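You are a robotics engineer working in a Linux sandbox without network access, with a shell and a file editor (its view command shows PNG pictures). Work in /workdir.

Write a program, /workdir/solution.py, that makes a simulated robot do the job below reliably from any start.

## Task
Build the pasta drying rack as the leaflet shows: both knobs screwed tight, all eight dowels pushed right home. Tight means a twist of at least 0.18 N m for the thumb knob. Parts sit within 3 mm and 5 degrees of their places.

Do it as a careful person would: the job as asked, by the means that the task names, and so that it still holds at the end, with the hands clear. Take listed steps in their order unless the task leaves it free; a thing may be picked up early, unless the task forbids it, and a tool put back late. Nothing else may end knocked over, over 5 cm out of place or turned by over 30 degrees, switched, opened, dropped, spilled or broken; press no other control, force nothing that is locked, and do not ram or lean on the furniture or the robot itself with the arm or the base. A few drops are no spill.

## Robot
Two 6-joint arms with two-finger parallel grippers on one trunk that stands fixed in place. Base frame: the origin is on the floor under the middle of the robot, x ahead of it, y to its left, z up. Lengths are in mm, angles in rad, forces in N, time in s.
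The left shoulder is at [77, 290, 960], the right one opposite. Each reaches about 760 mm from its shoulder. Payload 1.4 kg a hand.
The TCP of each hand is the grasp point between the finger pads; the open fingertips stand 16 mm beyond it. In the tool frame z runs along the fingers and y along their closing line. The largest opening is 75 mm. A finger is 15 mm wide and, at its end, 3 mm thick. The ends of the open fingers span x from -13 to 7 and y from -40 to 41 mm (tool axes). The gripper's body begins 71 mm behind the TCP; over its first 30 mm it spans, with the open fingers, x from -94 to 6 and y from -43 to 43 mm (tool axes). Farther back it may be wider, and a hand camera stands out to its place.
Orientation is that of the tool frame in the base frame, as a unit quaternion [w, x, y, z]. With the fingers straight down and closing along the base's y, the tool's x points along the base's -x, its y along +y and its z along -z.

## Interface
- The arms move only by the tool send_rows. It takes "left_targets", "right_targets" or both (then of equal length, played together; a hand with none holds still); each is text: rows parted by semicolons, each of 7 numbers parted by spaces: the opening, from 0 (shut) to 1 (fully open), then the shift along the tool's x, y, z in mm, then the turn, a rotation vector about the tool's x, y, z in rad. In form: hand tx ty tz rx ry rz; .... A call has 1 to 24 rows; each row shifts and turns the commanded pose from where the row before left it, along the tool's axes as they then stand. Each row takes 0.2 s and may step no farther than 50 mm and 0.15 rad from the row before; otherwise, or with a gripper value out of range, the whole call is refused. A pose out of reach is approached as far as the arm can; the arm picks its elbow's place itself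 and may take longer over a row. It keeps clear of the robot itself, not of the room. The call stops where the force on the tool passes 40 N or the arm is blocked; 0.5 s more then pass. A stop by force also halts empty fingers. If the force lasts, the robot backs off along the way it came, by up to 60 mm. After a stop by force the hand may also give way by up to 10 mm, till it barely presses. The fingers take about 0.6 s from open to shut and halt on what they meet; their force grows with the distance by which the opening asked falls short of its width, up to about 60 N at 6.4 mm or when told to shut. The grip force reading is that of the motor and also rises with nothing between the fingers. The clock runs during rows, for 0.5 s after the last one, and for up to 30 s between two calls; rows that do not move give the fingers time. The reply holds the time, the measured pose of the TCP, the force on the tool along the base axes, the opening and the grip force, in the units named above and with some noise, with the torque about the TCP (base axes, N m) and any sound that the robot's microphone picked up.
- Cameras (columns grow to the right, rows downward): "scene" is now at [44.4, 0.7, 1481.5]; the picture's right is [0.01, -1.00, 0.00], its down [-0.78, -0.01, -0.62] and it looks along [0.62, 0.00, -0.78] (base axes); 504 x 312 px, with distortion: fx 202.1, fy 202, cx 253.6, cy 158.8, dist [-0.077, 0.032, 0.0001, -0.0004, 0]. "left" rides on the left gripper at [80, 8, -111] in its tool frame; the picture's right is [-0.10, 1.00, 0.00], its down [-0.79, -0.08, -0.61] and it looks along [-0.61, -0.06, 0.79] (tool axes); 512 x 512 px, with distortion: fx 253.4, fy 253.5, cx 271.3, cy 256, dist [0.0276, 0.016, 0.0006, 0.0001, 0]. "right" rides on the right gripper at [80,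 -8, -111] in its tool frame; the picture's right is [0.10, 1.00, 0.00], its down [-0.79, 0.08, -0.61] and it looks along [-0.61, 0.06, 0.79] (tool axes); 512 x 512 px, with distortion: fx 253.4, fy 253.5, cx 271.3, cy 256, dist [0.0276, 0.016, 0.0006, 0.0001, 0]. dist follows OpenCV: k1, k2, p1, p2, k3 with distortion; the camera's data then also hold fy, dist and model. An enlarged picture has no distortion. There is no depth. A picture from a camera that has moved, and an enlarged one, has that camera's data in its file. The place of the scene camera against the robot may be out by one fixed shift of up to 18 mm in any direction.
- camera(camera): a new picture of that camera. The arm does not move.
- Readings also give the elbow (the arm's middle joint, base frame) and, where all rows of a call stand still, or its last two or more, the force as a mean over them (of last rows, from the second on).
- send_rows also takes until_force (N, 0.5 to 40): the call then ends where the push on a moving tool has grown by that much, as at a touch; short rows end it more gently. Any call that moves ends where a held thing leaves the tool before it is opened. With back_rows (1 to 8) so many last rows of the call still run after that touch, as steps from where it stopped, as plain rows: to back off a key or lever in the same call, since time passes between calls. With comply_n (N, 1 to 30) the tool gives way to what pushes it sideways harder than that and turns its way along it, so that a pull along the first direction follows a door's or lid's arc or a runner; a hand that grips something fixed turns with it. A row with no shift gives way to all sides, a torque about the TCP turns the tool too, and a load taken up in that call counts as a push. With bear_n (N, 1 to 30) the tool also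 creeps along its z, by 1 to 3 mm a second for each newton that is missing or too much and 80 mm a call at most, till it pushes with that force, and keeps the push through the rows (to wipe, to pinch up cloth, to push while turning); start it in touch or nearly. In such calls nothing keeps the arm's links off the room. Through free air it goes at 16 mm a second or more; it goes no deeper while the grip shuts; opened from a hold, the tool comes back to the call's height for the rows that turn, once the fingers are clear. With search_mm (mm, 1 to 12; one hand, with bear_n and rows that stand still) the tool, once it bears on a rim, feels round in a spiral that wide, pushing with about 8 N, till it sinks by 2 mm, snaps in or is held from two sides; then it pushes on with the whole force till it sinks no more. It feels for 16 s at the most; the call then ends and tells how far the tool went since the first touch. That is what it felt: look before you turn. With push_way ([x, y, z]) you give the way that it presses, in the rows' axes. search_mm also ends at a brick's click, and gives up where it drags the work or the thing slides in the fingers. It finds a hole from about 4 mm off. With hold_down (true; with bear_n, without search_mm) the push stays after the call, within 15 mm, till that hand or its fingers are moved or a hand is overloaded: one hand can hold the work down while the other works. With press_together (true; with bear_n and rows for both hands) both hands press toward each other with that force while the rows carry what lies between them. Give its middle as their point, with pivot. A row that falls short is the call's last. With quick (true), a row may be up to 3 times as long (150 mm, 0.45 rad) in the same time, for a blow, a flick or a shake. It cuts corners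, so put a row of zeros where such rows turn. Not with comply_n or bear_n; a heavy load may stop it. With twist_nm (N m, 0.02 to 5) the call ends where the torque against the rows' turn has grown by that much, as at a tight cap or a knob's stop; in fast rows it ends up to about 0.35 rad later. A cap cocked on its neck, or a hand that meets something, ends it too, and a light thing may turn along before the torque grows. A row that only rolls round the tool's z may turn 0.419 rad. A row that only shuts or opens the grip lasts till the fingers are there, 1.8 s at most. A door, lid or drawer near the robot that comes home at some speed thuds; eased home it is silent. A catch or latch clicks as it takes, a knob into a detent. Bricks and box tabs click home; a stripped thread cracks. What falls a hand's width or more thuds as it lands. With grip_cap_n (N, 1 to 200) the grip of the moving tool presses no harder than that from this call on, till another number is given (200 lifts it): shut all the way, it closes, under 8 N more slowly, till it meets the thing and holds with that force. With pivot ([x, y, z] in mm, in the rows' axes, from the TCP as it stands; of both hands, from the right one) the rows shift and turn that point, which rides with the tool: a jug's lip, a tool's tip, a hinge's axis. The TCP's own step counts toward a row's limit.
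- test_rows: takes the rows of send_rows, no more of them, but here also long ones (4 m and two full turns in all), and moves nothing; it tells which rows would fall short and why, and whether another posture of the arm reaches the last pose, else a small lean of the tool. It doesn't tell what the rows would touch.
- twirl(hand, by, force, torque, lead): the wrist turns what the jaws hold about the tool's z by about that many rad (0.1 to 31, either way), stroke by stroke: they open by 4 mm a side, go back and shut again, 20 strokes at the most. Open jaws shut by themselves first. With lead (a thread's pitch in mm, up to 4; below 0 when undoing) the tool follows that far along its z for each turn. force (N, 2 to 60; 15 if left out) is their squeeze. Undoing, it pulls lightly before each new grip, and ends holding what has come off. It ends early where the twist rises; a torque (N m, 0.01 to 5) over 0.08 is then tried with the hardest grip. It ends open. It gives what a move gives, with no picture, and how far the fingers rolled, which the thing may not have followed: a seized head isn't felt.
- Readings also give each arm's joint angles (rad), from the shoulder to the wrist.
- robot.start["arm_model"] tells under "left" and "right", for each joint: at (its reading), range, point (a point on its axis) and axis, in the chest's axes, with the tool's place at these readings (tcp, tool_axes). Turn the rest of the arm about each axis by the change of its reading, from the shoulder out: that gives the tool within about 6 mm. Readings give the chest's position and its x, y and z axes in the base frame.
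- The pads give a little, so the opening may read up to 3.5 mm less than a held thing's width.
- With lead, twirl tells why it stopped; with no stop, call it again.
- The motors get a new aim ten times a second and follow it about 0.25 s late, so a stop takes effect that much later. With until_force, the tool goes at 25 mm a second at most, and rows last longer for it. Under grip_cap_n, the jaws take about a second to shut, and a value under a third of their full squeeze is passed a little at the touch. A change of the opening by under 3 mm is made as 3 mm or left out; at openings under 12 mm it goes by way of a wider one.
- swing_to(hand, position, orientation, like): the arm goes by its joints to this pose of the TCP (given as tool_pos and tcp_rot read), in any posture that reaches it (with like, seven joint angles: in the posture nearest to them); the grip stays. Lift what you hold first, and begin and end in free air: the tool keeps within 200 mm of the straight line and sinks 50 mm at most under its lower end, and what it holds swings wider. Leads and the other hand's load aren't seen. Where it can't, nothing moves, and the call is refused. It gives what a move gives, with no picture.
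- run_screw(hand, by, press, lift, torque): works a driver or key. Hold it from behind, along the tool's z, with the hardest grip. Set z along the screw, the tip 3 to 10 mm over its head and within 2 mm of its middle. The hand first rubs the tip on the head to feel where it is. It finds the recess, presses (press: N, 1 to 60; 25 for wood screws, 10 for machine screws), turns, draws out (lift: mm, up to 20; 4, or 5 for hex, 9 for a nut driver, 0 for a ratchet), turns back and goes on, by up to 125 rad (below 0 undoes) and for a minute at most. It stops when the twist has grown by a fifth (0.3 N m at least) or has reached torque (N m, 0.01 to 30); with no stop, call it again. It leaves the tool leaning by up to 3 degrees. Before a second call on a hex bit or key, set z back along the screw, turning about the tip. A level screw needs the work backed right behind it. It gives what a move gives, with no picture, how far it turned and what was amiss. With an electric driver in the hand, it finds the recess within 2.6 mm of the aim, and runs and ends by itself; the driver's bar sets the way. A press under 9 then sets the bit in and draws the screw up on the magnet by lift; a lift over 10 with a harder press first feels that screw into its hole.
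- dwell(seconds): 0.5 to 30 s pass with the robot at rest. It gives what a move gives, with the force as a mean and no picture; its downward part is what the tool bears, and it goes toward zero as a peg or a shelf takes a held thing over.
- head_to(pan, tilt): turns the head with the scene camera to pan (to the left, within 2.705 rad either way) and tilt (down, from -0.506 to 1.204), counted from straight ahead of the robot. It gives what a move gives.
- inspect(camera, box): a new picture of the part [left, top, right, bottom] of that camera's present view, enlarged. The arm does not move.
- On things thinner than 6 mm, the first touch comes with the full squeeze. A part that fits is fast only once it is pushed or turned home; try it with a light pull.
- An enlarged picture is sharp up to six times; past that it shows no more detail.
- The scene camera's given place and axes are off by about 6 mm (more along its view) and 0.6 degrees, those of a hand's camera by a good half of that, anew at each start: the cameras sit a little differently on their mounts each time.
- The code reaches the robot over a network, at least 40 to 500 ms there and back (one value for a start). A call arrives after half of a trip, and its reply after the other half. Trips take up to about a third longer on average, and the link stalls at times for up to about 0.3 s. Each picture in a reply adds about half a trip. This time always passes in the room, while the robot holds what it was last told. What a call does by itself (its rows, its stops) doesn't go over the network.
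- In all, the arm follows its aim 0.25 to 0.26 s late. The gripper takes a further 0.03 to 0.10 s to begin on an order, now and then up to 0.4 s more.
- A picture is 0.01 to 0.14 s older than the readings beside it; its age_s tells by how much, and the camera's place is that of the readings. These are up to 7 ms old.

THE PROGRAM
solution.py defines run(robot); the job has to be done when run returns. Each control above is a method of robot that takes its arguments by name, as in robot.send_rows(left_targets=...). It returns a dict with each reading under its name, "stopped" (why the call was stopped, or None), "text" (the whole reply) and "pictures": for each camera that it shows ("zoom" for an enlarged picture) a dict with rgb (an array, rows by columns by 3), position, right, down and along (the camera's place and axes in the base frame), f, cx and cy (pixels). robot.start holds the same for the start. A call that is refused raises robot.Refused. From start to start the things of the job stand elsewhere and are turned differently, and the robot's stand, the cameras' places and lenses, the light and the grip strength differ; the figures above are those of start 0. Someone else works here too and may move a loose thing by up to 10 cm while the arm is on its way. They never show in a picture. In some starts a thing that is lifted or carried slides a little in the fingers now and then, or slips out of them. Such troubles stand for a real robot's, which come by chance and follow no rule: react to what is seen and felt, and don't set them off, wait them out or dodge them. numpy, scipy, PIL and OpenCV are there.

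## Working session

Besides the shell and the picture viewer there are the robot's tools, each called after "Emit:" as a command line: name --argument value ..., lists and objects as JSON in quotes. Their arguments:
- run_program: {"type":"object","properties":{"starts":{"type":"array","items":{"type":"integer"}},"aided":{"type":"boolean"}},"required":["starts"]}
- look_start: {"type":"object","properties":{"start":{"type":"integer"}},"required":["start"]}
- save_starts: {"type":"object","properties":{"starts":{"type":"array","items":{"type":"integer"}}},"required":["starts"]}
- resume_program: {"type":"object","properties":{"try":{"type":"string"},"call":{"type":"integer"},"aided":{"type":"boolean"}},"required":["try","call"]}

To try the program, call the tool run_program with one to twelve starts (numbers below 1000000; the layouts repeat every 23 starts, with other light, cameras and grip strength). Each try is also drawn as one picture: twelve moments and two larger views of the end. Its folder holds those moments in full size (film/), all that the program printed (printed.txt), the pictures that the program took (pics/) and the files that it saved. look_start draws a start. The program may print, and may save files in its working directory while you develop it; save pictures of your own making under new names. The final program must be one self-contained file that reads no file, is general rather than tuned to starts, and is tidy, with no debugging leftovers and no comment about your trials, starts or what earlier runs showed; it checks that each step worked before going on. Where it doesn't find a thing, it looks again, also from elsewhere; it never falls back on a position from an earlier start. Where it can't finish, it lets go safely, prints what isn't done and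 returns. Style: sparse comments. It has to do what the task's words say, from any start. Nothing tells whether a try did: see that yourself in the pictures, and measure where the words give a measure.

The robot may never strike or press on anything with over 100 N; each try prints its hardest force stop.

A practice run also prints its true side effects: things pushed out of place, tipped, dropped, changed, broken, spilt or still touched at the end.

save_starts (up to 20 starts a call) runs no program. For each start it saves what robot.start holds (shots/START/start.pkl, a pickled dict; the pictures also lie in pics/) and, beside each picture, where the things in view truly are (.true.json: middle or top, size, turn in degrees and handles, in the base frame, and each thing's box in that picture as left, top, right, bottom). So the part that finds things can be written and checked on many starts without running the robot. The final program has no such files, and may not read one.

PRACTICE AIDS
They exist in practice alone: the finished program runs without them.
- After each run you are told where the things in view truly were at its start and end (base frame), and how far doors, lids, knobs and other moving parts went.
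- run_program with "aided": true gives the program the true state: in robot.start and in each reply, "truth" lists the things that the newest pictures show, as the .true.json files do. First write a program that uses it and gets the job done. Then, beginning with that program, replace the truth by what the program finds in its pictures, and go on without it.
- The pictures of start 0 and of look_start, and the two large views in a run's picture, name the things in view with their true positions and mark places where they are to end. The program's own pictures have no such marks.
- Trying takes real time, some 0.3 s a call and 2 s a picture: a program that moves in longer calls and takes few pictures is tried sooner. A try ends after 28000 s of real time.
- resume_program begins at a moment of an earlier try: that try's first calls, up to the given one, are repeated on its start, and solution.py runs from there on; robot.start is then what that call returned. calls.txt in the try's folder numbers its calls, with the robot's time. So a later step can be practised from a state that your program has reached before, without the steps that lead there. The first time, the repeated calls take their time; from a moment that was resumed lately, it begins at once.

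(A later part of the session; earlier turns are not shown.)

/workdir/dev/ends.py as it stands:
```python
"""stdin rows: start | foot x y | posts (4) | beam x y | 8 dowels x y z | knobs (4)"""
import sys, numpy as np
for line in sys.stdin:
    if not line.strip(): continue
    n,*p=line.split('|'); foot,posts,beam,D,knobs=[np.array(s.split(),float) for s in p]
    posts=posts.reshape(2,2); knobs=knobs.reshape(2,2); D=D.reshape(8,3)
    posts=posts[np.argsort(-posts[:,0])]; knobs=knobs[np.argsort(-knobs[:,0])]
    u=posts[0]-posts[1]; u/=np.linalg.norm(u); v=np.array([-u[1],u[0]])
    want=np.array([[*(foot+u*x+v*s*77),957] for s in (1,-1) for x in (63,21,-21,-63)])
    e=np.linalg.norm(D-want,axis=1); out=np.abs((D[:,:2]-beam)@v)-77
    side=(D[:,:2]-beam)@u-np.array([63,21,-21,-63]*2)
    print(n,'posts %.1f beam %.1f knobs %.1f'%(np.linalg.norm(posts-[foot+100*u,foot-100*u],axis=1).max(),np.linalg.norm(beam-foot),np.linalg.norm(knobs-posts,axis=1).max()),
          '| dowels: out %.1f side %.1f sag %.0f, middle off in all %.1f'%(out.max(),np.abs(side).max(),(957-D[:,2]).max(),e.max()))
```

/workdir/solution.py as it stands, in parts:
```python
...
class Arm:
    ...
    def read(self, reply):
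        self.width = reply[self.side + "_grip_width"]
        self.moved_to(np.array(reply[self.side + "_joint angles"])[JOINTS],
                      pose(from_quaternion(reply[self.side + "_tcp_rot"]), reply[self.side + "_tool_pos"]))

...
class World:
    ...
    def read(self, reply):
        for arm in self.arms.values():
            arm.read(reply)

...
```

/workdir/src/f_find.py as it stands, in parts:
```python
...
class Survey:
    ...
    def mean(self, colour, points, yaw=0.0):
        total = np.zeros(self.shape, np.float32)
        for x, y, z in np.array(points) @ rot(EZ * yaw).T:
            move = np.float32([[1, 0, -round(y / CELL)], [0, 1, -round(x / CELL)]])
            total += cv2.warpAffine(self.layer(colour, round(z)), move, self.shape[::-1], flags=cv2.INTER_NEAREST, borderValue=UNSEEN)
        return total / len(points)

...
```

Emit:
run_program --starts '[532,533,534,535,536,537,538,539,540,541,542,543]'

```text
start 532: the program ran to its end; ended at 1724 s after 1301 calls; force stops 0; side effects: none; picture: runs/081_start532/film.png
truly, at the start (base frame, mm): pasta rack foot middle [479.0, 9.0, 762.0], turned 91.0 degrees; pasta rack post middle [528.0, -114.0, 864.0], turned -91.0 degrees; pasta rack post middle [527.0, -194.0, 864.0], turned -91.0 degrees; pasta rack beam middle [473.0, 132.0, 767.0], turned -83.0 degrees; drying dowel middle [320.0, 319.0, 766.0], turned 179.0 degrees; drying dowel middle [360.0, 318.0, 766.0], turned 179.0 degrees; drying dowel middle [400.0, 318.0, 766.0], turned 179.0 degrees; drying dowel middle [440.0, 317.0, 766.0], turned 179.0 degrees; drying dowel middle [311.0, -281.0, 766.0], turned 179.0 degrees; drying dowel middle [351.0, -282.0, 766.0], turned 179.0 degrees;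 drying dowel middle [391.0, -282.0, 766.0], turned 179.0 degrees; drying dowel middle [431.0, -283.0, 766.0], turned 179.0 degrees; thumb knob middle [453.0, -104.0, 760.0], turned 93.0 degrees; thumb knob middle [218.0, -111.0, 748.0], turned -69.0 degrees; blue work board middle [430.0, 17.0, 754.0], turned -91.0 degrees; pasta rack leaflet middle [757.0, 156.0, 873.0], turned -87.0 degrees
truly, at the end (base frame, mm): pasta rack foot middle [422.0, 1.0, 762.0], turned 88.0 degrees; pasta rack post middle [322.0, 4.0, 866.0], turned -4.0 degrees; pasta rack post middle [522.0, -2.0, 866.0], turned -93.0 degrees; pasta rack beam middle [422.0, 0.0, 957.0], turned -92.0 degrees; drying dowel middle [486.0, 76.0, 954.0], turned 173.0 degrees; drying dowel middle [445.0, 77.0, 954.0], turned 173.0 degrees; drying dowel middle [402.0, 78.0, 955.0], turned 174.0 degrees; drying dowel middle [361.0, 80.0, 955.0], turned 173.0 degrees; drying dowel middle [481.0, -79.0, 955.0], turned 3.0 degrees; drying dowel middle [441.0, -77.0, 955.0], turned 86.0 degrees; drying dowel middle [398.0, -76.0, 955.0], turned 91.0 degrees; drying dowel middle [357.0, -75.0, 955.0], turned 84.0 degrees; thumb knob middle [522.0, -2.0, 980.0], turned -55.0 degrees; thumb knob middle [322.0, 4.0, 980.0], turned 80.0 degrees; yellow t-shirt middle [560.0, -547.0, 772.0], its own corners (two of the hem, then the upper outer ends) [[565.0, -626.0, 741.0], [556.0, -554.0, 741.0], [659.0, -498.0, 741.0], [484.0, -602.0, 741.0]], the middle of its top edge [583.0, -463.0, 745.0], 20% lying open; checked towel middle [575.0, 570.0, 764.0], its own corners [[472.0, 656.0, 745.0], [549.0, 576.0, 741.0], [693.0, 578.0, 741.0], [609.0, 462.0, 742.0]], 16% lying open
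The rack is built; the knobs took 0.33 and 0.34 N m.

start 533: the program ran to its end; ended at 1772 s after 1319 calls; force stops 0; side effects: none; picture: runs/081_start533/film.png
truly, at the start (base frame, mm): pasta rack foot middle [519.0, 50.0, 762.0], turned -82.0 degrees; pasta rack post middle [645.0, -110.0, 864.0], turned -91.0 degrees; pasta rack post middle [644.0, -190.0, 864.0], turned -91.0 degrees; pasta rack beam middle [569.0, 176.0, 767.0], turned -91.0 degrees; drying dowel middle [436.0, 323.0, 766.0], turned 179.0 degrees; drying dowel middle [476.0, 322.0, 766.0], turned 179.0 degrees; drying dowel middle [516.0, 321.0, 766.0], turned 179.0 degrees; drying dowel middle [556.0, 321.0, 766.0], turned 179.0 degrees; drying dowel middle [428.0, -277.0, 766.0], turned 179.0 degrees; drying dowel middle [468.0, -278.0, 766.0], turned 179.0 degrees; drying dowel middle [508.0, -278.0, 766.0], turned 179.0 degrees; drying dowel middle [548.0, -279.0, 766.0], turned 179.0 degrees; thumb knob middle [570.0, -139.0, 760.0], turned -84.0 degrees; thumb knob middle [447.0, -125.0, 760.0], turned 82.0 degrees; yellow t-shirt middle [660.0, -547.0, 772.0], its own corners (two of the hem, then the upper outer ends) [[665.0, -626.0, 741.0], [656.0, -554.0, 741.0], [759.0, -498.0, 741.0], [584.0, -602.0, 741.0]], the middle of its top edge [683.0, -463.0, 745.0], 20% lying open
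truly, at the end (base frame, mm): pasta rack foot middle [458.0, 12.0, 762.0], turned -90.0 degrees; pasta rack post middle [558.0, 12.0, 866.0], turned -92.0 degrees; pasta rack post middle [359.0, 12.0, 866.0], turned -91.0 degrees; pasta rack beam middle [458.0, 12.0, 957.0], turned -90.0 degrees; drying dowel middle [521.0, 90.0, 954.0], turned 175.0 degrees; drying dowel middle [479.0, 90.0, 954.0], turned 175.0 degrees; drying dowel middle [437.0, 89.0, 955.0], turned 98.0 degrees; drying dowel middle [395.0, 89.0, 955.0], turned 175.0 degrees; drying dowel middle [522.0, -65.0, 955.0], turned 5.0 degrees; drying dowel middle [479.0, -65.0, 955.0], turned 54.0 degrees; drying dowel middle [438.0, -65.0, 955.0], turned 56.0 degrees; drying dowel middle [395.0, -65.0, 955.0], turned 92.0 degrees; thumb knob middle [359.0, 12.0, 980.0], turned 145.0 degrees; thumb knob middle [558.0, 12.0, 980.0], turned -56.0 degrees
The rack is built; the knobs took 0.37 and 0.38 N m.

start 534: the program ran to its end; ended at 1358 s after 1275 calls; force stops 0; side effects: none; picture: runs/081_start534/film.png
truly, at the start (base frame, mm): pasta rack foot middle [458.0, 6.0, 762.0], turned -90.0 degrees; pasta rack post middle [537.0, -125.0, 864.0], turned -90.0 degrees; pasta rack post middle [536.0, -205.0, 864.0], turned -90.0 degrees; pasta rack beam middle [328.0, 109.0, 767.0], turned 91.0 degrees; drying dowel middle [326.0, 307.0, 766.0], turned 180.0 degrees; drying dowel middle [366.0, 307.0, 766.0], turned 180.0 degrees; drying dowel middle [406.0, 306.0, 766.0], turned 180.0 degrees; drying dowel middle [446.0, 306.0, 766.0], turned 180.0 degrees; drying dowel middle [321.0, -293.0, 766.0], turned 180.0 degrees; drying dowel middle [361.0, -293.0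, 766.0], turned 180.0 degrees; drying dowel middle [401.0, -294.0, 766.0], turned 180.0 degrees; drying dowel middle [441.0, -294.0, 766.0], turned 180.0 degrees; thumb knob middle [485.0, -128.0, 760.0], turned -44.0 degrees; thumb knob middle [351.0, -100.0, 760.0], turned -19.0 degrees; blue work board middle [438.0, 6.0, 754.0], turned -90.0 degrees; yellow t-shirt middle [560.0, -547.0, 772.0], its own corners (two of the hem, then the upper outer ends) [[565.0, -626.0, 741.0], [556.0, -554.0, 741.0], [659.0, -498.0, 741.0], [484.0, -602.0, 741.0]], the middle of its top edge [583.0, -463.0, 745.0], 20% lying open
truly, at the end (base frame, mm): pasta rack foot middle [420.0, 5.0, 762.0], turned -90.0 degrees; pasta rack post middle [320.0, 5.0, 866.0], turned -2.0 degrees; pasta rack post middle [520.0, 5.0, 866.0], turned -92.0 degrees; pasta rack beam middle [420.0, 5.0, 957.0], turned 91.0 degrees; drying dowel middle [483.0, 83.0, 955.0], turned 175.0 degrees; drying dowel middle [440.0, 83.0, 955.0], turned 175.0 degrees; drying dowel middle [399.0, 82.0, 955.0], turned 92.0 degrees; drying dowel middle [357.0, 82.0, 955.0], turned 98.0 degrees; drying dowel middle [484.0, -72.0, 955.0], turned 63.0 degrees; drying dowel middle [442.0, -72.0, 955.0], turned 88.0 degrees; drying dowel middle [400.0, -72.0, 955.0], turned 6.0 degrees; drying dowel middle [357.0, -73.0, 955.0], turned 9.0 degrees; thumb knob middle [320.0, 5.0, 980.0], turned -154.0 degrees; thumb knob middle [520.0, 5.0, 980.0], turned 153.0 degrees; yellow t-shirt middle [560.0, -547.0, 772.0], its own corners (two of the hem, then the upper outer ends) [[565.0, -626.0, 741.0], [556.0, -554.0, 741.0], [659.0, -498.0, 741.0], [484.0, -602.0, 741.0]], the middle of its top edge [583.0, -463.0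, 745.0], 20% lying open; checked towel middle [575.0, 570.0, 764.0], its own corners [[472.0, 656.0, 745.0], [549.0, 576.0, 741.0], [693.0, 578.0, 741.0], [609.0, 462.0, 742.0]], 16% lying open
The rack is built; the knobs took 0.40 and 0.39 N m.

start 535: the program ran to its end; ended at 1633 s after 1264 calls; force stops 0; side effects: none; picture: runs/081_start535/film.png
truly, at the start (base frame, mm): pasta rack foot middle [466.0, 126.0, 762.0], turned 106.0 degrees; pasta rack post middle [580.0, -43.0, 864.0], turned -91.0 degrees; pasta rack post middle [578.0, -123.0, 864.0], turned -91.0 degrees; pasta rack beam middle [469.0, 266.0, 767.0], turned 92.0 degrees; drying dowel middle [372.0, 390.0, 766.0], turned 179.0 degrees; drying dowel middle [412.0, 389.0, 766.0], turned 179.0 degrees; drying dowel middle [452.0, 389.0, 766.0], turned 179.0 degrees; drying dowel middle [492.0, 388.0, 766.0], turned 179.0 degrees; drying dowel middle [362.0, -210.0, 766.0], turned 179.0 degrees; drying dowel middle [402.0, -211.0, 766.0], turned 179.0 degrees; drying dowel middle [442.0, -211.0, 766.0], turned 179.0 degrees; drying dowel middle [482.0, -212.0, 766.0], turned 179.0 degrees; thumb knob middle [524.0, -63.0, 760.0], turned -65.0 degrees; thumb knob middle [341.0, -67.0, 760.0], turned 37.0 degrees; blue work board middle [482.0, 88.0, 754.0], turned -91.0 degrees
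truly, at the end (base frame, mm): pasta rack foot middle [405.0, 50.0, 762.0], turned 88.0 degrees; pasta rack post middle [505.0, 46.0, 866.0], turned -94.0 degrees; pasta rack post middle [305.0, 54.0, 866.0], turned -94.0 degrees; pasta rack beam middle [404.0, 49.0, 957.0], turned 88.0 degrees; drying dowel middle [470.0, 124.0, 955.0], turned 173.0 degrees; drying dowel middle [428.0, 126.0, 954.0], turned 173.0 degrees; drying dowel middle [385.0, 128.0, 954.0], turned 173.0 degrees; drying dowel middle [345.0, 129.0, 955.0], turned 172.0 degrees; drying dowel middle [463.0, -30.0, 955.0], turned 49.0 degrees; drying dowel middle [422.0, -29.0, 955.0], turned 90.0 degrees; drying dowel middle [380.0, -27.0, 955.0], turned 90.0 degrees; drying dowel middle [338.0, -25.0, 955.0], turned 90.0 degrees; thumb knob middle [305.0, 54.0, 980.0], turned 164.0 degrees; thumb knob middle [505.0, 46.0, 980.0], turned -170.0 degrees; yellow t-shirt middle [611.0, -497.0, 772.0], its own corners (two of the hem, then the upper outer ends) [[615.0, -576.0, 741.0], [607.0, -504.0, 741.0], [709.0, -448.0, 741.0], [534.0, -552.0, 741.0]], the middle of its top edge [633.0, -413.0, 745.0], 20% lying open; checked towel middle [624.0, 621.0, 764.0], its own corners [[522.0, 707.0, 745.0], [599.0, 627.0, 741.0], [742.0, 629.0, 741.0], [658.0, 512.0, 742.0]], 16% lying open
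The rack is built; the knobs took 0.32 and 0.38 N m.

start 536: the program ran to its end; ended at 1571 s after 1260 calls; force stops 0; side effects: none; picture: runs/081_start536/film.png
truly, at the start (base frame, mm): pasta rack foot middle [460.0, 38.0, 762.0], turned -90.0 degrees; pasta rack post middle [541.0, -91.0, 864.0], turned -90.0 degrees; pasta rack post middle [541.0, -171.0, 864.0], turned -90.0 degrees; pasta rack beam middle [459.0, 193.0, 767.0], turned -90.0 degrees; drying dowel middle [323.0, 337.0, 766.0], turned -180.0 degrees; drying dowel middle [363.0, 338.0, 766.0], turned -180.0 degrees; drying dowel middle [403.0, 338.0, 766.0], turned -180.0 degrees; drying dowel middle [443.0, 338.0, 766.0], turned -180.0 degrees; drying dowel middle [327.0, -263.0, 766.0], turned -180.0 degrees; drying dowel middle [367.0, -262.0, 766.0], turned -180.0 degrees; drying dowel middle [407.0, -262.0, 766.0], turned -180.0 degrees; drying dowel middle [447.0, -262.0, 766.0], turned -180.0 degrees; thumb knob middle [445.0, -124.0, 760.0], turned 164.0 degrees; thumb knob middle [303.0, -111.0, 760.0], turned -24.0 degrees; blue work board middle [440.0, 38.0, 754.0], turned -90.0 degrees; pasta rack leaflet middle [753.0, 162.0, 873.0], turned -97.0 degrees
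truly, at the end (base frame, mm): pasta rack foot middle [410.0, 29.0, 762.0], turned -91.0 degrees; pasta rack post middle [310.0, 30.0, 866.0], turned -3.0 degrees; pasta rack post middle [510.0, 28.0, 866.0], turned -92.0 degrees; pasta rack beam middle [410.0, 29.0, 957.0], turned -90.0 degrees; drying dowel middle [474.0, 106.0, 955.0], turned 174.0 degrees; drying dowel middle [431.0, 106.0, 955.0], turned 175.0 degrees; drying dowel middle [389.0, 106.0, 955.0], turned 175.0 degrees; drying dowel middle [348.0, 106.0, 955.0], turned 174.0 degrees; drying dowel middle [473.0, -49.0, 955.0], turned 54.0 degrees; drying dowel middle [431.0, -49.0, 955.0], turned 87.0 degrees; drying dowel middle [389.0, -49.0, 955.0], turned 92.0 degrees; drying dowel middle [347.0, -48.0, 955.0], turned 92.0 degrees; thumb knob middle [310.0, 30.0, 980.0], turned 61.0 degrees; thumb knob middle [510.0, 28.0, 980.0], turned 128.0 degrees; yellow t-shirt middle [560.0, -547.0, 772.0], its own corners (two of the hem, then the upper outer ends) [[565.0, -626.0, 741.0], [556.0, -554.0, 741.0], [659.0, -498.0, 741.0], [484.0, -602.0, 741.0]], the middle of its top edge [583.0, -463.0, 745.0], 20% lying open; checked towel middle [575.0, 570.0, 764.0], its own corners [[472.0, 656.0, 745.0], [549.0, 576.0, 741.0], [693.0, 578.0, 741.0], [609.0, 462.0, 742.0]], 16% lying open
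The rack is built; the knobs took 0.33 and 0.35 N m.

start 537: the program ran to its end; ended at 1469 s after 1277 calls; force stops 0; side effects: none; picture: runs/081_start537/film.png
truly, at the start (base frame, mm): pasta rack foot middle [436.0, 91.0, 762.0], turned 80.0 degrees; pasta rack post middle [592.0, -51.0, 864.0], turned -89.0 degrees; pasta rack post middle [594.0, -131.0, 864.0], turned -89.0 degrees; pasta rack beam middle [505.0, 232.0, 767.0], turned -89.0 degrees; drying dowel middle [366.0, 374.0, 766.0], turned -179.0 degrees; drying dowel middle [406.0, 375.0, 766.0], turned -179.0 degrees; drying dowel middle [446.0, 376.0, 766.0], turned -179.0 degrees; drying dowel middle [486.0, 377.0, 766.0], turned -179.0 degrees; drying dowel middle [381.0, -226.0, 766.0], turned -179.0 degrees; drying dowel middle [421.0, -225.0, 766.0], turned -179.0 degrees; drying dowel middle [461.0, -224.0, 766.0], turned -179.0 degrees; drying dowel middle [501.0, -223.0, 766.0], turned -179.0 degrees; thumb knob middle [483.0, -97.0, 760.0], turned -112.0 degrees; thumb knob middle [347.0, -65.0, 760.0], turned 54.0 degrees; blue work board middle [489.0, 77.0, 754.0], turned -89.0 degrees; yellow t-shirt middle [611.0, -497.0, 772.0], its own corners (two of the hem, then the upper outer ends) [[615.0, -576.0, 741.0], [607.0, -504.0, 741.0], [709.0, -448.0, 741.0], [534.0, -552.0, 741.0]], the middle of its top edge [633.0, -413.0, 745.0], 20% lying open
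truly, at the end (base frame, mm): pasta rack foot middle [415.0, 57.0, 762.0], turned 88.0 degrees; pasta rack post middle [514.0, 53.0, 866.0], turned -94.0 degrees; pasta rack post middle [315.0, 61.0, 866.0], turned -94.0 degrees; pasta rack beam middle [415.0, 57.0, 957.0], turned -92.0 degrees; drying dowel middle [481.0, 132.0, 954.0], turned 172.0 degrees; drying dowel middle [438.0, 133.0, 954.0], turned 173.0 degrees; drying dowel middle [397.0, 135.0, 954.0], turned 173.0 degrees; drying dowel middle [355.0, 136.0, 955.0], turned 173.0 degrees; drying dowel middle [474.0, -23.0, 955.0], turned 2.0 degrees; drying dowel middle [433.0, -21.0, 955.0], turned 3.0 degrees; drying dowel middle [392.0, -20.0, 955.0], turned 91.0 degrees; drying dowel middle [348.0, -18.0, 955.0], turned 169.0 degrees; thumb knob middle [315.0, 61.0, 980.0], turned 157.0 degrees; thumb knob middle [514.0, 53.0, 980.0], turned -136.0 degrees; yellow t-shirt middle [611.0, -497.0, 772.0], its own corners (two of the hem, then the upper outer ends) [[615.0, -576.0, 741.0], [607.0, -504.0, 741.0], [709.0, -448.0, 741.0], [534.0, -552.0, 741.0]], the middle of its top edge [633.0, -413.0, 745.0], 20% lying open; checked towel middle [624.0, 621.0, 764.0], its own corners [[522.0, 707.0, 745.0], [599.0, 627.0, 741.0], [742.0, 629.0, 741.0], [658.0, 512.0, 742.0]], 16% lying open
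The rack is built; the knobs took 0.36 and 0.39 N m.

start 538: the program ran to its end; ended at 1772 s after 1303 calls; force stops 0; side effects: none; picture: runs/081_start538/film.png
truly, at the start (base frame, mm): pasta rack foot middle [554.0, 34.0, 762.0], turned 106.0 degrees; pasta rack post middle [653.0, -115.0, 864.0], turned -90.0 degrees; pasta rack post middle [652.0, -195.0, 864.0], turned -90.0 degrees; pasta rack beam middle [545.0, 196.0, 767.0], turned -91.0 degrees; drying dowel middle [438.0, 315.0, 766.0], turned 180.0 degrees; drying dowel middle [478.0, 315.0, 766.0], turned 180.0 degrees; drying dowel middle [518.0, 315.0, 766.0], turned 180.0 degrees; drying dowel middle [558.0, 315.0, 766.0], turned 180.0 degrees; drying dowel middle [437.0, -285.0, 766.0], turned 180.0 degrees; drying dowel middle [477.0, -285.0, 766.0], turned 180.0 degrees; drying dowel middle [517.0, -285.0, 766.0], turned 180.0 degrees; drying dowel middle [557.0, -285.0, 766.0], turned 180.0 degrees; thumb knob middle [543.0, -125.0, 760.0], turned -90.0 degrees; thumb knob middle [378.0, -83.0, 755.0], turned 94.0 degrees
truly, at the end (base frame, mm): pasta rack foot middle [465.0, 31.0, 762.0], turned 89.0 degrees; pasta rack post middle [565.0, 30.0, 866.0], turned -92.0 degrees; pasta rack post middle [365.0, 32.0, 866.0], turned -93.0 degrees; pasta rack beam middle [465.0, 31.0, 957.0], turned -90.0 degrees; drying dowel middle [528.0, 108.0, 955.0], turned 177.0 degrees; drying dowel middle [486.0, 108.0, 954.0], turned 174.0 degrees; drying dowel middle [443.0, 108.0, 954.0], turned 175.0 degrees; drying dowel middle [402.0, 108.0, 955.0], turned 175.0 degrees; drying dowel middle [526.0, -47.0, 955.0], turned 4.0 degrees; drying dowel middle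 [486.0, -47.0, 955.0], turned 5.0 degrees; drying dowel middle [443.0, -46.0, 955.0], turned 57.0 degrees; drying dowel middle [401.0, -46.0, 955.0], turned 92.0 degrees; thumb knob middle [365.0, 32.0, 980.0], turned 147.0 degrees; thumb knob middle [565.0, 30.0, 980.0], turned 36.0 degrees
The rack is built; the knobs took 0.33 and 0.41 N m.

start 539: the program ran to its end; ended at 1510 s after 1386 calls; force stops 0; side effects: none; picture: runs/081_start539/film.png
truly, at the start (base frame, mm): pasta rack foot middle [558.0, -25.0, 762.0], turned -88.0 degrees; pasta rack post middle [642.0, -153.0, 864.0], turned -88.0 degrees; pasta rack post middle [644.0, -233.0, 864.0], turned -88.0 degrees; pasta rack beam middle [499.0, 114.0, 767.0], turned 93.0 degrees; drying dowel middle [414.0, 270.0, 766.0], turned -178.0 degrees; drying dowel middle [454.0, 272.0, 766.0], turned -178.0 degrees; drying dowel middle [494.0, 273.0, 766.0], turned -178.0 degrees; drying dowel middle [534.0, 274.0, 766.0], turned -178.0 degrees; drying dowel middle [432.0, -329.0, 766.0], turned -178.0 degrees; drying dowel middle [472.0, -328.0, 766.0], turned -178.0 degrees; drying dowel middle [512.0, -327.0, 766.0], turned -178.0 degrees; drying dowel middle [552.0, -326.0, 766.0], turned -178.0 degrees; thumb knob middle [553.0, -131.0, 760.0], turned 80.0 degrees; thumb knob middle [373.0, -111.0, 757.0], turned -97.0 degrees; blue work board middle [538.0, -26.0, 754.0], turned -88.0 degrees
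truly, at the end (base frame, mm): pasta rack foot middle [459.0, -15.0, 762.0], turned -90.0 degrees; pasta rack post middle [559.0, -16.0, 866.0], turned -92.0 degrees; pasta rack post middle [359.0, -15.0, 866.0], turned -92.0 degrees; pasta rack beam middle [458.0, -16.0, 957.0], turned 90.0 degrees; drying dowel middle [521.0, 61.0, 954.0], turned 178.0 degrees; drying dowel middle [480.0, 61.0, 955.0], turned 175.0 degrees; drying dowel middle [437.0, 62.0, 954.0], turned 175.0 degrees; drying dowel middle [396.0, 62.0, 955.0], turned 110.0 degrees; drying dowel middle [521.0, -93.0, 955.0], turned 5.0 degrees; drying dowel middle [478.0, -93.0, 954.0], turned 4.0 degrees; drying dowel middle [437.0, -93.0, 955.0], turned 5.0 degrees; drying dowel middle [395.0, -93.0, 955.0], turned 5.0 degrees; thumb knob middle [559.0, -16.0, 980.0], turned -60.0 degrees; thumb knob middle [359.0, -15.0, 980.0], turned 0.0 degrees
The rack is built; the knobs took 0.41 and 0.44 N m.

start 540: the program ran to its end; ended at 1600 s after 1456 calls; force stops 0; side effects: none; picture: runs/081_start540/film.png
truly, at the start (base frame, mm): pasta rack foot middle [569.0, -42.0, 762.0], turned -91.0 degrees; pasta rack post middle [647.0, -173.0, 864.0], turned -91.0 degrees; pasta rack post middle [646.0, -253.0, 864.0], turned -91.0 degrees; pasta rack beam middle [571.0, 113.0, 767.0], turned -91.0 degrees; drying dowel middle [438.0, 260.0, 766.0], turned 179.0 degrees; drying dowel middle [478.0, 260.0, 766.0], turned 179.0 degrees; drying dowel middle [518.0, 259.0, 766.0], turned 179.0 degrees; drying dowel middle [558.0, 259.0, 766.0], turned 179.0 degrees; drying dowel middle [429.0, -340.0, 766.0], turned 179.0 degrees; drying dowel middle [469.0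, -340.0, 766.0], turned 179.0 degrees; drying dowel middle [509.0, -341.0, 766.0], turned 179.0 degrees; drying dowel middle [549.0, -341.0, 766.0], turned 179.0 degrees; thumb knob middle [552.0, -162.0, 760.0], turned 15.0 degrees; thumb knob middle [396.0, -127.0, 760.0], turned -130.0 degrees; blue work board middle [549.0, -41.0, 754.0], turned -91.0 degrees
truly, at the end (base frame, mm): pasta rack foot middle [474.0, -24.0, 762.0], turned -94.0 degrees; pasta rack post middle [574.0, -32.0, 866.0], turned -96.0 degrees; pasta rack post middle [374.0, -17.0, 866.0], turned -96.0 degrees; pasta rack beam middle [473.0, -24.0, 957.0], turned -94.0 degrees; drying dowel middle [542.0, 49.0, 954.0], turned 174.0 degrees; drying dowel middle [499.0, 51.0, 955.0], turned 172.0 degrees; drying dowel middle [458.0, 54.0, 955.0], turned 171.0 degrees; drying dowel middle [417.0, 57.0, 955.0], turned 88.0 degrees; drying dowel middle [531.0, -106.0, 955.0], turned 1.0 degrees; drying dowel middle [490.0, -103.0, 955.0], turned 2.0 degrees; drying dowel middle [447.0, -100.0, 955.0], turned 1.0 degrees; drying dowel middle [405.0, -97.0, 955.0], turned 1.0 degrees; thumb knob middle [374.0, -17.0, 980.0], turned -116.0 degrees; thumb knob middle [574.0, -32.0, 980.0], turned 99.0 degrees
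The rack is built; the knobs took 0.38 and 0.37 N m.

start 541: the program ran to its end; ended at 1459 s after 1273 calls; force stops 0; side effects: none; picture: runs/081_start541/film.png
truly, at the start (base frame, mm): pasta rack foot middle [457.0, 21.0, 762.0], turned -91.0 degrees; pasta rack post middle [535.0, -111.0, 864.0], turned -91.0 degrees; pasta rack post middle [533.0, -191.0, 864.0], turned -91.0 degrees; pasta rack beam middle [471.0, 144.0, 767.0], turned -83.0 degrees; drying dowel middle [328.0, 323.0, 766.0], turned 179.0 degrees; drying dowel middle [368.0, 322.0, 766.0], turned 179.0 degrees; drying dowel middle [408.0, 322.0, 766.0], turned 179.0 degrees; drying dowel middle [448.0, 321.0, 766.0], turned 179.0 degrees; drying dowel middle [316.0, -277.0, 766.0], turned 179.0 degrees; drying dowel middle [356.0, -278.0, 766.0], turned 179.0 degrees; drying dowel middle [396.0, -278.0, 766.0], turned 179.0 degrees; drying dowel middle [436.0, -279.0, 766.0], turned 179.0 degrees; thumb knob middle [460.0, -145.0, 760.0], turned -4.0 degrees; thumb knob middle [352.0, -130.0, 760.0], turned -178.0 degrees; blue work board middle [437.0, 21.0, 754.0], turned -91.0 degrees
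truly, at the end (base frame, mm): pasta rack foot middle [407.0, 11.0, 762.0], turned -91.0 degrees; pasta rack post middle [307.0, 12.0, 866.0], turned -3.0 degrees; pasta rack post middle [507.0, 10.0, 866.0], turned -92.0 degrees; pasta rack beam middle [407.0, 11.0, 957.0], turned -90.0 degrees; drying dowel middle [471.0, 87.0, 955.0], turned 175.0 degrees; drying dowel middle [428.0, 88.0, 955.0], turned 175.0 degrees; drying dowel middle [387.0, 88.0, 955.0], turned 175.0 degrees; drying dowel middle [345.0, 88.0, 955.0], turned 174.0 degrees; drying dowel middle [469.0, -67.0, 955.0], turned 44.0 degrees; drying dowel middle [427.0, -67.0, 955.0], turned 92.0 degrees; drying dowel middle [387.0, -67.0, 955.0], turned 92.0 degrees; drying dowel middle [344.0, -66.0, 955.0], turned 89.0 degrees; thumb knob middle [307.0, 12.0, 980.0], turned -89.0 degrees; thumb knob middle [507.0, 10.0, 980.0], turned -6.0 degrees; yellow t-shirt middle [560.0, -547.0, 772.0], its own corners (two of the hem, then the upper outer ends) [[565.0, -626.0, 741.0], [556.0, -554.0, 741.0], [659.0, -498.0, 741.0], [484.0, -602.0, 741.0]], the middle of its top edge [583.0, -463.0, 745.0], 20% lying open; checked towel middle [575.0, 570.0, 764.0], its own corners [[472.0, 656.0, 745.0], [549.0, 576.0, 741.0], [693.0, 578.0, 741.0], [609.0, 462.0, 742.0]], 16% lying open
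The rack is built; the knobs took 0.39 and 0.38 N m.

start 542: the program ran to its end; ended at 1624 s after 1284 calls; force stops 0; side effects: none; picture: runs/081_start542/film.png
truly, at the start (base frame, mm): pasta rack foot middle [451.0, 9.0, 762.0], turned -92.0 degrees; pasta rack post middle [526.0, -124.0, 864.0], turned -92.0 degrees; pasta rack post middle [523.0, -204.0, 864.0], turned -92.0 degrees; pasta rack beam middle [459.0, 115.0, 767.0], turned 86.0 degrees; drying dowel middle [329.0, 314.0, 766.0], turned 178.0 degrees; drying dowel middle [369.0, 313.0, 766.0], turned 178.0 degrees; drying dowel middle [408.0, 311.0, 766.0], turned 178.0 degrees; drying dowel middle [448.0, 310.0, 766.0], turned 178.0 degrees; drying dowel middle [304.0, -285.0, 766.0], turned 178.0 degrees; drying dowel middle [344.0, -287.0, 766.0], turned 178.0 degrees; drying dowel middle [384.0, -288.0, 766.0], turned 178.0 degrees; drying dowel middle [424.0, -290.0, 766.0], turned 178.0 degrees; thumb knob middle [439.0, -108.0, 760.0], turned -166.0 degrees; thumb knob middle [296.0, -95.0, 760.0], turned -53.0 degrees; blue work board middle [431.0, 10.0, 754.0], turned -92.0 degrees
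truly, at the end (base frame, mm): pasta rack foot middle [411.0, 2.0, 762.0], turned -94.0 degrees; pasta rack post middle [311.0, 9.0, 866.0], turned -6.0 degrees; pasta rack post middle [510.0, -4.0, 866.0], turned -95.0 degrees; pasta rack beam middle [410.0, 2.0, 957.0], turned 87.0 degrees; drying dowel middle [478.0, 76.0, 954.0], turned 171.0 degrees; drying dowel middle [436.0, 78.0, 954.0], turned 171.0 degrees; drying dowel middle [394.0, 81.0, 954.0], turned 171.0 degrees; drying dowel middle [352.0, 83.0, 954.0], turned 172.0 degrees; drying dowel middle [469.0, -79.0, 955.0], turned 2.0 degrees; drying dowel middle [427.0, -76.0, 955.0], turned 89.0 degrees; drying dowel middle [385.0, -74.0, 955.0], turned 89.0 degrees; drying dowel middle [343.0, -71.0, 955.0], turned 86.0 degrees; thumb knob middle [311.0, 9.0, 980.0], turned 72.0 degrees; thumb knob middle [510.0, -4.0, 980.0], turned 100.0 degrees; yellow t-shirt middle [560.0, -547.0, 772.0], its own corners (two of the hem, then the upper outer ends) [[565.0, -626.0, 741.0], [556.0, -554.0, 741.0], [659.0, -498.0, 741.0], [484.0, -602.0, 741.0]], the middle of its top edge [583.0, -463.0, 745.0], 20% lying open; checked towel middle [575.0, 570.0, 764.0], its own corners [[472.0, 656.0, 745.0], [549.0, 576.0, 741.0], [693.0, 578.0, 741.0], [609.0, 462.0, 742.0]], 16% lying open
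The rack is built; the knobs took 0.36 and 0.34 N m.

start 543: the program ran to its end; ended at 1675 s after 1280 calls; force stops 0; side effects: none; picture: runs/081_start543/film.png
truly, at the start (base frame, mm): pasta rack foot middle [516.0, -36.0, 762.0], turned -90.0 degrees; pasta rack post middle [596.0, -166.0, 864.0], turned -90.0 degrees; pasta rack post middle [596.0, -246.0, 864.0], turned -90.0 degrees; pasta rack beam middle [516.0, 119.0, 767.0], turned -90.0 degrees; drying dowel middle [381.0, 264.0, 766.0], turned -180.0 degrees; drying dowel middle [421.0, 264.0, 766.0], turned -180.0 degrees; drying dowel middle [461.0, 264.0, 766.0], turned -180.0 degrees; drying dowel middle [501.0, 264.0, 766.0], turned -180.0 degrees; drying dowel middle [381.0, -336.0, 766.0], turned -180.0 degrees; drying dowel middle [421.0, -336.0, 766.0], turned -180.0 degrees; drying dowel middle [461.0, -336.0, 766.0], turned -180.0 degrees; drying dowel middle [501.0, -336.0, 766.0], turned -180.0 degrees; thumb knob middle [486.0, -176.0, 760.0], turned -90.0 degrees; thumb knob middle [341.0, -147.0, 760.0], turned -151.0 degrees; blue work board middle [496.0, -36.0, 754.0], turned -90.0 degrees; yellow t-shirt middle [610.0, -597.0, 772.0], its own corners (two of the hem, then the upper outer ends) [[615.0, -676.0, 741.0], [606.0, -604.0, 741.0], [709.0, -548.0, 741.0], [534.0, -652.0, 741.0]], the middle of its top edge [633.0, -513.0, 745.0], 20% lying open
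truly, at the end (base frame, mm): pasta rack foot middle [416.0, -11.0, 762.0], turned -88.0 degrees; pasta rack post middle [316.0, -15.0, 866.0], turned 0.0 degrees; pasta rack post middle [516.0, -8.0, 866.0], turned -90.0 degrees; pasta rack beam middle [415.0, -12.0, 957.0], turned -88.0 degrees; drying dowel middle [476.0, 68.0, 955.0], turned 176.0 degrees; drying dowel middle [434.0, 66.0, 955.0], turned 177.0 degrees; drying dowel middle [392.0, 65.0, 955.0], turned 108.0 degrees; drying dowel middle [350.0, 64.0, 955.0], turned 94.0 degrees; drying dowel middle [481.0, -87.0, 955.0], turned 7.0 degrees; drying dowel middle [439.0, -88.0, 955.0], turned 89.0 degrees; drying dowel middle [397.0, -89.0, 955.0], turned 57.0 degrees; drying dowel middle [354.0, -91.0, 955.0], turned 6.0 degrees; thumb knob middle [316.0, -15.0, 980.0], turned 163.0 degrees; thumb knob middle [516.0, -8.0, 980.0], turned 4.0 degrees; checked towel middle [624.0, 520.0, 764.0], its own corners [[522.0, 606.0, 745.0], [599.0, 526.0, 741.0], [743.0, 528.0, 741.0], [658.0, 412.0, 742.0]], 16% lying open; yellow t-shirt middle [610.0, -597.0, 772.0], its own corners (two of the hem, then the upper outer ends) [[615.0, -676.0, 741.0], [606.0, -604.0, 741.0], [709.0, -548.0, 741.0], [534.0, -652.0, 741.0]], the middle of its top edge [633.0, -513.0, 745.0], 20% lying open
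The rack is built; the knobs took 0.36 and 0.33 N m.
```

```bash
cd /workdir; cmp solution.py runs/081_start543/solution.py && echo "solution.py = tested version"
cat > /tmp/ends2.txt <<'EOF'
532|422 1|322 4 522 -2|422 0|486 76 954 445 77 954 402 78 955 361 80 955 481 -79 955 441 -77 955 398 -76 955 357 -75 955|522 -2 322 4
533|458 12|558 12 359 12|458 12|521 90 954 479 90 954 437 89 955 395 89 955 522 -65 955 479 -65 955 438 -65 955 395 -65 955|359 12 558 12
534|420 5|320 5 520 5|420 5|483 83 955 440 83 955 399 82 955 357 82 955 484 -72 955 442 -72 955 400 -72 955 357 -73 955|320 5 520 5
535|405 50|505 46 305 54|404 49|470 124 955 428 126 954 385 128 954 345 129 955 463 -30 955 422 -29 955 380 -27 955 338 -25 955|305 54 505 46
536|410 29|310 30 510 28|410 29|474 106 955 431 106 955 389 106 955 348 106 955 473 -49 955 431 -49 955 389 -49 955 347 -48 955|310 30 510 28
537|415 57|514 53 315 61|415 57|481 132 954 438 133 954 397 135 954 355 136 955 474 -23 955 433 -21 955 392 -20 955 348 -18 955|315 61 514 53
538|465 31|565 30 365 32|465 31|528 108 955 486 108 954 443 108 954 402 108 955 526 -47 955 486 -47 955 443 -46 955 401 -46 955|365 32 565 30
539|459 -15|559 -16 359 -15|458 -16|521 61 954 480 61 955 437 62 954 396 62 955 521 -93 955 478 -93 954 437 -93 955 395 -93 955|559 -16 359 -15
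540|474 -24|574 -32 374 -17|473 -24|542 49 954 499 51 955 458 54 955 417 57 955 531 -106 955 490 -103 955 447 -100 955 405 -97 955|374 -17 574 -32
541|407 11|307 12 507 10|407 11|471 87 955 428 88 955 387 88 955 345 88 955 469 -67 955 427 -67 955 387 -67 955 344 -66 955|307 12 507 10
542|411 2|311 9 510 -4|410 2|478 76 954 436 78 954 394 81 954 352 83 954 469 -79 955 427 -76 955 385 -74 955 343 -71 955|311 9 510 -4
543|416 -11|316 -15 516 -8|415 -12|476 68 955 434 66 955 392 65 955 350 64 955 481 -87 955 439 -88 955 397 -89 955 354 -91 955|316 -15 516 -8
EOF
cat /tmp/ends.txt /tmp/ends2.txt > dev/ends_all.txt; python3 dev/ends.py < /tmp/ends2.txt
python3 dev/ends.py < dev/ends_all.txt | awk '{if($NF>3.05)n++; if($NF>m)m=$NF; if($11>o)o=$11; if($13>s)s=$13; if($3>p)p=$3; if($5>b)b=$5; if($7>k)k=$7} END{print NR,"tries; middle reads >3:",n,"max",m,"out",o,"side",s,"posts",p,"beam",b,"knobs",k}'
cat dev/seq.py; sed -n 200,204p runs/081_start543/calls.txt | cut -c1-260; cat runs/0{79,80,81}*/calls.txt | grep -ci "thud\|crack\|stopped"
```

```text
solution.py = tested version
532 posts 0.0 beam 1.0 knobs 0.0 | dowels: out 1.1 side 1.7 sag 3, middle off in all 3.3
533 posts 1.0 beam 0.0 knobs 0.0 | dowels: out 1.0 side 1.0 sag 3, middle off in all 3.2
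534 posts 0.0 beam 0.0 knobs 0.0 | dowels: out 1.0 side 1.0 sag 2, middle off in all 2.4
535 posts 0.1 beam 1.4 knobs 0.0 | dowels: out 1.2 side 1.1 sag 3, middle off in all 3.7
536 posts 0.0 beam 0.0 knobs 0.0 | dowels: out 1.2 side 0.8 sag 2, middle off in all 2.5
537 posts 0.9 beam 0.0 knobs 0.0 | dowels: out 0.9 side 1.1 sag 3, middle off in all 3.2
538 posts 0.0 beam 0.0 knobs 0.0 | dowels: out 0.8 side 1.8 sag 3, middle off in all 3.5
539 posts 0.5 beam 1.4 knobs 0.0 | dowels: out 0.9 side 0.6 sag 3, middle off in all 3.5
540 posts 0.6 beam 1.0 knobs 0.0 | dowels: out 1.0 side 1.9 sag 3, middle off in all 3.2
541 posts 0.0 beam 0.0 knobs 0.0 | dowels: out 1.2 side 1.8 sag 2, middle off in all 2.9
542 posts 0.9 beam 1.0 knobs 0.0 | dowels: out 1.3 side 1.2 sag 3, middle off in all 3.4
543 posts 0.5 beam 1.4 knobs 0.0 | dowels: out 1.2 side 0.8 sag 2, middle off in all 2.8
36 tries; middle reads >3: 21 max 3.7 out 1.6 side 2.0 posts 1.1 beam 1.4 knobs 1.0
import itertools,sys,glob
L=[l.split() for l in open(glob.glob('/workdir/runs/%s*'%sys.argv[1])[0]+'/calls.txt')]
a,b=map(int,sys.argv[2:4]); s=''
for k,g in itertools.groupby(L[a:b],key=lambda l:l[3]):
    g=list(g)
    s+=' %s%s%d'%(('[%s]'%g[0][0] if k!='send_rows' else ''),{'send_rows':'r','inspect':'i','swing_to':'S','camera':'C','head_to':'H'}[k],len(g))
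print(s)
200 215.1 s inspect
201 219.4 s send_rows
202 219.7 s inspect
203 220.1 s inspect
204 223.0 s send_rows
0
```

```bash
cd /workdir; grep -n "open(\|pickle\|truth\|import \|print(\|TODO\|debug\|start [0-9]\|trial\|time\.sleep" solution.py | cut -c1-170; echo; grep -n "^ *#" solution.py; python3 -m pyflakes solution.py 2>&1 | head; python3 - <<'EOF'
import ast,re,collections
s=open('/workdir/solution.py').read(); t=ast.parse(s)
names=collections.Counter(re.findall(r'[A-Za-z_]\w*',s))
defs=[n.name for n in ast.walk(t) if isinstance(n,(ast.FunctionDef,ast.ClassDef))]
consts=[x.id for n in t.body if isinstance(n,ast.Assign) for g in n.targets for x in ast.walk(g) if isinstance(x,ast.Name)]
print('unused:',[d for d in defs+consts if names[d]<2 and d!='run'])
for f in ast.walk(t):
    if isinstance(f,ast.FunctionDef):
        st={x.id for x in ast.walk(f) if isinstance(x,ast.Name) and isinstance(x.ctx,ast.Store)}
        ld={x.id for x in ast.walk(f) if isinstance(x,ast.Name) and isinstance(x.ctx,ast.Load)}
        if st-ld-{'_'}: print(f.name,f.lineno,st-ld-{'_'})
EOF
```

```text
2:from collections import Counter
3:from contextlib import contextmanager, suppress
4:from itertools import islice
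6:import cv2
7:import numpy as np
8:from scipy.sparse.csgraph import dijkstra
9:from scipy.spatial import ConvexHull
10:from scipy.spatial.distance import cdist
11:from scipy.spatial.transform import Rotation
2769:        print("The rack is built; the knobs took", " and ".join(f"{twist:.2f}" for twist in self.tight.values()), "N m.")
2771:            print("Not done: straightening a", " and a ".join(crooked))
2780:                print("While standing down:", trouble)
2791:        print(f"Stopped because {trouble}. Not done: {', '.join(left) or 'moving the hands clear'}.")

146:# Sizes of the kit in mm.
997:                # The samples of one edge share a bias as large as their own error.
2693:        # One that has fallen goes first, before the growing rack bars the way to it.
2706:# A picture that shows too little can also end in a numerical error.
python3.13: No module named pyflakes
unused: ['lean']
samples 895 {'C'}
pickings 1809 {'merit'}
```

```bash
cd /workdir; grep -h "^LOOK" runs/07*/log.txt | tail -4 | cut -c1-260; cat > /tmp/t.py <<'EOF'
import re,glob,numpy as np
np.set_printoptions(precision=2,suppress=True,linewidth=160)
arr=lambda s:np.array(s.split(),float)
T=[];E=[];first=[];last=[];nud=[]
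for f in sorted(glob.glob('/workdir/runs/0[5-7]*/log.txt')):
    s=open(f).read()
    P=re.findall(r"LOOK truth lean .*? side \[(.*?)\] out \[(.*?)\] z .*\nLOOK  est\. lean (\S+) side \[(.*?)\]",s)
    for k,(t,o,l,e) in enumerate(P):
        T.append(arr(t));E.append(arr(e))
    if P: first.append(arr(P[0][3])); last.append(arr(P[-1][3])); nud.append(s.count('STEP straighten'))
T,E,first,last=map(np.array,(T,E,first,last)); R=E-T
print(len(first),'runs',len(T),'looks; est-true mean',R.mean(0),'sd',R.std(0),'all',R.std())
print('without the common part (beam rounding):',(R-R.mean(1,keepdims=True)).std()*np.sqrt(8/7),'; rounding alone 0.29')
print('slope true on est',np.polyfit(E.ravel(),(T-(T-E).mean(1,keepdims=True)).ravel(),1))
print('first look est mean',first.mean(0),'sd',first.std(0)); print('last look est mean',last.mean(0),'sd',last.std(0),'max',np.abs(last).max(1)); print('nudges',nud)
S=[];O=[]
for line in open('/workdir/dev/ends_all.txt'):
    n,*p=line.split('|'); foot,posts,beam,D,knobs=[arr(s) for s in p]
    posts=posts.reshape(2,2); D=D.reshape(8,3); posts=posts[np.argsort(-posts[:,0])]
    u=posts[0]-posts[1]; u/=np.linalg.norm(u); v=np.array([-u[1],u[0]])
    S.append((D[:,:2]-beam)@u-np.array([63,21,-21,-63]*2)); O.append(np.abs((D[:,:2]-beam)@v)-77)
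S,O=np.array(S),np.array(O)
print('36 tries, against the beam: side mean',S.mean(0),'sd',S.std(0)); print('out mean',O.mean(0),'sd',O.std(0))
EOF
python3 /tmp/t.py
```

```text
LOOK truth lean [0. 1.] knobs z [980.0, 980.0] side [ 1.3 -2.7 -2.7 -1.7 -2.2  0.7  0.7 -0.3] out [ 0.  0. -1. -0.  1.  1.  0.  1.] z [-3. -2. -2. -3. -2. -2. -2. -2.]
LOOK  est. lean 0.0 side [ 1.7 -1.6 -1.9 -1.  -2.3  0.9  0.3 -0.4] yaws [172.0, 175.0, 176.0, 175.0, 2.0, 92.0, 92.0, 103.0] -91.0
LOOK truth lean [0. 1.] knobs z [980.0, 980.0] side [-0.7 -0.7 -0.7 -0.7  0.7  0.7  0.7 -0.3] out [ 0.  0. -0. -0.  1.  1.  0.  1.] z [-3. -3. -2. -2. -2. -2. -2. -2.]
LOOK  est. lean 0.0 side [ 0.2 -0.1  0.1 -0.   0.2  1.   0.3 -0.5] yaws [174.0, 174.0, 174.0, 174.0, 4.0, 92.0, 92.0, 93.0] -91.0
38 runs 90 looks; est-true mean [-0.06 -0.09 -0.05 -0.16 -0.02 -0.03  0.07 -0.09] sd [0.56 0.59 0.6  0.54 0.61 0.62 0.66 0.72] all 0.617869447635168
without the common part (beam rounding): 0.5563058425688071 ; rounding alone 0.29
slope true on est [ 0.98 -0.  ]
first look est mean [ 0.22 -0.29 -0.23 -0.21  0.13  0.23  0.43 -0.12] sd [1.41 1.42 1.57 1.16 1.65 1.28 1.54 0.39]
last look est mean [ 0.01 -0.12 -0.15 -0.15  0.06  0.09  0.05 -0.08] sd [0.35 0.4  0.5  0.46 0.46 0.54 0.3  0.46] max [0.7 1.7 0.8 0.4 0.9 0.5 0.5 0.7 0.5 1.  0.8 0.7 0.7 1.2 1.  0.4 0.6 0.9 0.9 0.7 0.9 0.7 0.5 0.7 0.9 0.9 0.8 0.9 0.5 0.7 0.7 0.9 0.7 0.8 0.9 0.6 0.8 1. ]
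nudges [7, 6, 7, 6, 4, 5, 4, 7, 5, 7, 4, 5, 4, 4, 3, 6, 4, 5, 4, 6, 3, 6, 3, 2, 5, 4, 3, 2, 5, 7, 4, 4, 5, 6, 0, 6, 5, 5]
36 tries, against the beam: side mean [-0.03 -0.27 -0.28  0.06  0.1   0.27  0.24 -0.01] sd [0.7  0.57 0.62 0.81 0.79 0.56 0.68 0.54]
out mean [0.68 0.5  0.48 0.18 0.06 0.2  0.27 0.29] sd [0.48 0.34 0.5  0.48 0.48 0.46 0.48 0.45]
```

```bash
cd /workdir; cat >> /tmp/t.py <<'EOF'
R4=R.reshape(-1,2,4); r=(R4-R4.mean(2,keepdims=True)).std()*np.sqrt(4/3)
print('within one side (free of the frame\'s yaw error): %.2f -> own error %.2f'%(r,np.sqrt(max(r*r-1/12,0))))
S4=S.reshape(-1,2,4); s=(S4-S4.mean(2,keepdims=True)).std()*np.sqrt(4/3); print('36 tries, true side scatter within a side: %.2f -> %.2f without rounding'%(s,np.sqrt(s*s-1/12)))
print('last-look |side| histogram',np.histogram(np.abs(last),[0,.25,.5,.75,1.0,1.25,2])[0])
rng=np.random.default_rng(0); own=np.sqrt(max(r*r-1/12,0))*1.3
side=last[rng.integers(len(last),size=40000)]+rng.normal(0,own,(40000,8)); out=rng.normal(0.35,0.25,(40000,8)); sag=rng.normal([2.5,2.46,2.41,2.39,2.3,2.36,2.3,2.3],0.1,(40000,8))
print('modelled share of tries with a middle over 3 mm: against the beam %.3f'%(np.sqrt(side**2+out**2+sag**2).max(1)>3).mean(),
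      'against the foot %.3f'%(np.sqrt((side-0.33)**2+(out+np.repeat([-0.4,0.4],4))**2+sag**2).max(1)>3).mean())
EOF
python3 /tmp/t.py | tail -4
```

```text
within one side (free of the frame's yaw error): 0.31 -> own error 0.13
36 tries, true side scatter within a side: 0.58 -> 0.50 without rounding
last-look |side| histogram [136  77  60  24   5   2]
modelled share of tries with a middle over 3 mm: against the beam 0.013 against the foot 0.012
```

```bash
cd /workdir
cat > dev/recov.py <<'EOF'
import itertools,sys,glob
for run in sys.argv[1:]:
  for d in sorted(glob.glob('/workdir/runs/%s*'%run)):
    L=[l.split() for l in open(d+'/calls.txt')]; out=[]
    for k,g in itertools.groupby(L,key=lambda l:l[3]):
        g=list(g)
        if k=='inspect' and len(g)>=13 and int(g[0][0])>85: out.append('%s(%d)'%(g[0][0],len(g)))
    print(d[-12:],len(L),' '.join(out))
EOF
python3 dev/recov.py 079 080 081 | awk 'NF>2'; grep -n "def lean" -A3 src/a_geometry.py; grep -n "\blean\b" -r src/*.py dev/*.py | cut -c1-120; grep -n "def samples" -A22 src/e_fit.py
```

```text
079_start507 1361 319(18)
079_start514 1243 333(17)
080_start517 1545 285(18)
080_start523 1366 316(17)
080_start525 1373 293(18)
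080_start527 1515 444(17)
081_start533 1319 240(18)
081_start539 1386 534(25)
107:def lean(X):
108-    return np.arccos(np.clip(X[2, 2], -1, 1))
109-
110-
src/a_geometry.py:107:def lean(X):
dev/dbg.py:188:    print(tag,'truth lean',(c-g('foot')[0]['centre'])[:2],'knobs z',[t['centre'][2] for t in g('knob')],'
dev/dbg.py:189:    if tag=='LOOK': print('LOOK  est. lean %.1f'%job.beam.value[1,3],'side',np.array([d.value[0,3]-job.se
50:    def samples(self, view, bodies):
51-        """Visible outline samples of the bodies, with their rows in the filter."""
52-        camera = view.camera
53-        eye, C, camera_rows = camera.point(), camera.pose(), camera.jacobian()
54-        parts = []
55-        for k, body in enumerate(bodies):
56-            X = body.pose()
57-            local_eye = apply(inv(X), eye)
58-            near = max(min(box_distance(local_eye, np.eye(4), lo, hi) for lo, hi in body.shape.boxes), 90)
59-            edges = Edges(local_eye, SAMPLE_PX * near / view.f[0], -X[2, :3] * (body.parent is self.board))
60-            body.shape.outline(edges)
61-            if edges.rows:
62-                rows = np.vstack(edges.rows)
63-                rows = np.c_[apply(X, rows[:, :3]), rows[:, 3:6] @ X[:3, :3].T, rows[:, 6:9] @ X[:3, :3].T, rows[:, 9:],
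64-                             np.full(len(rows), k), np.full(len(rows), edges.step)]
65-                parts.append(rows[view.shows(rows[:, :3])])
66-        rows = np.vstack(parts + [np.zeros((0, 13))])
67-        if not bodies[0].shape.exposed:
68-            rows = rows[~self.hidden(eye, rows[:, :3], self.occluders(camera))]
69-        P = rows[:, :3]
70-        uv, depth = view.project(P)
71-        along = (view.project(P + rows[:, 3:6] * 0.1)[0] - uv) * 10
72-        normal = unit(along[:, ::-1] * [-1, 1])
```

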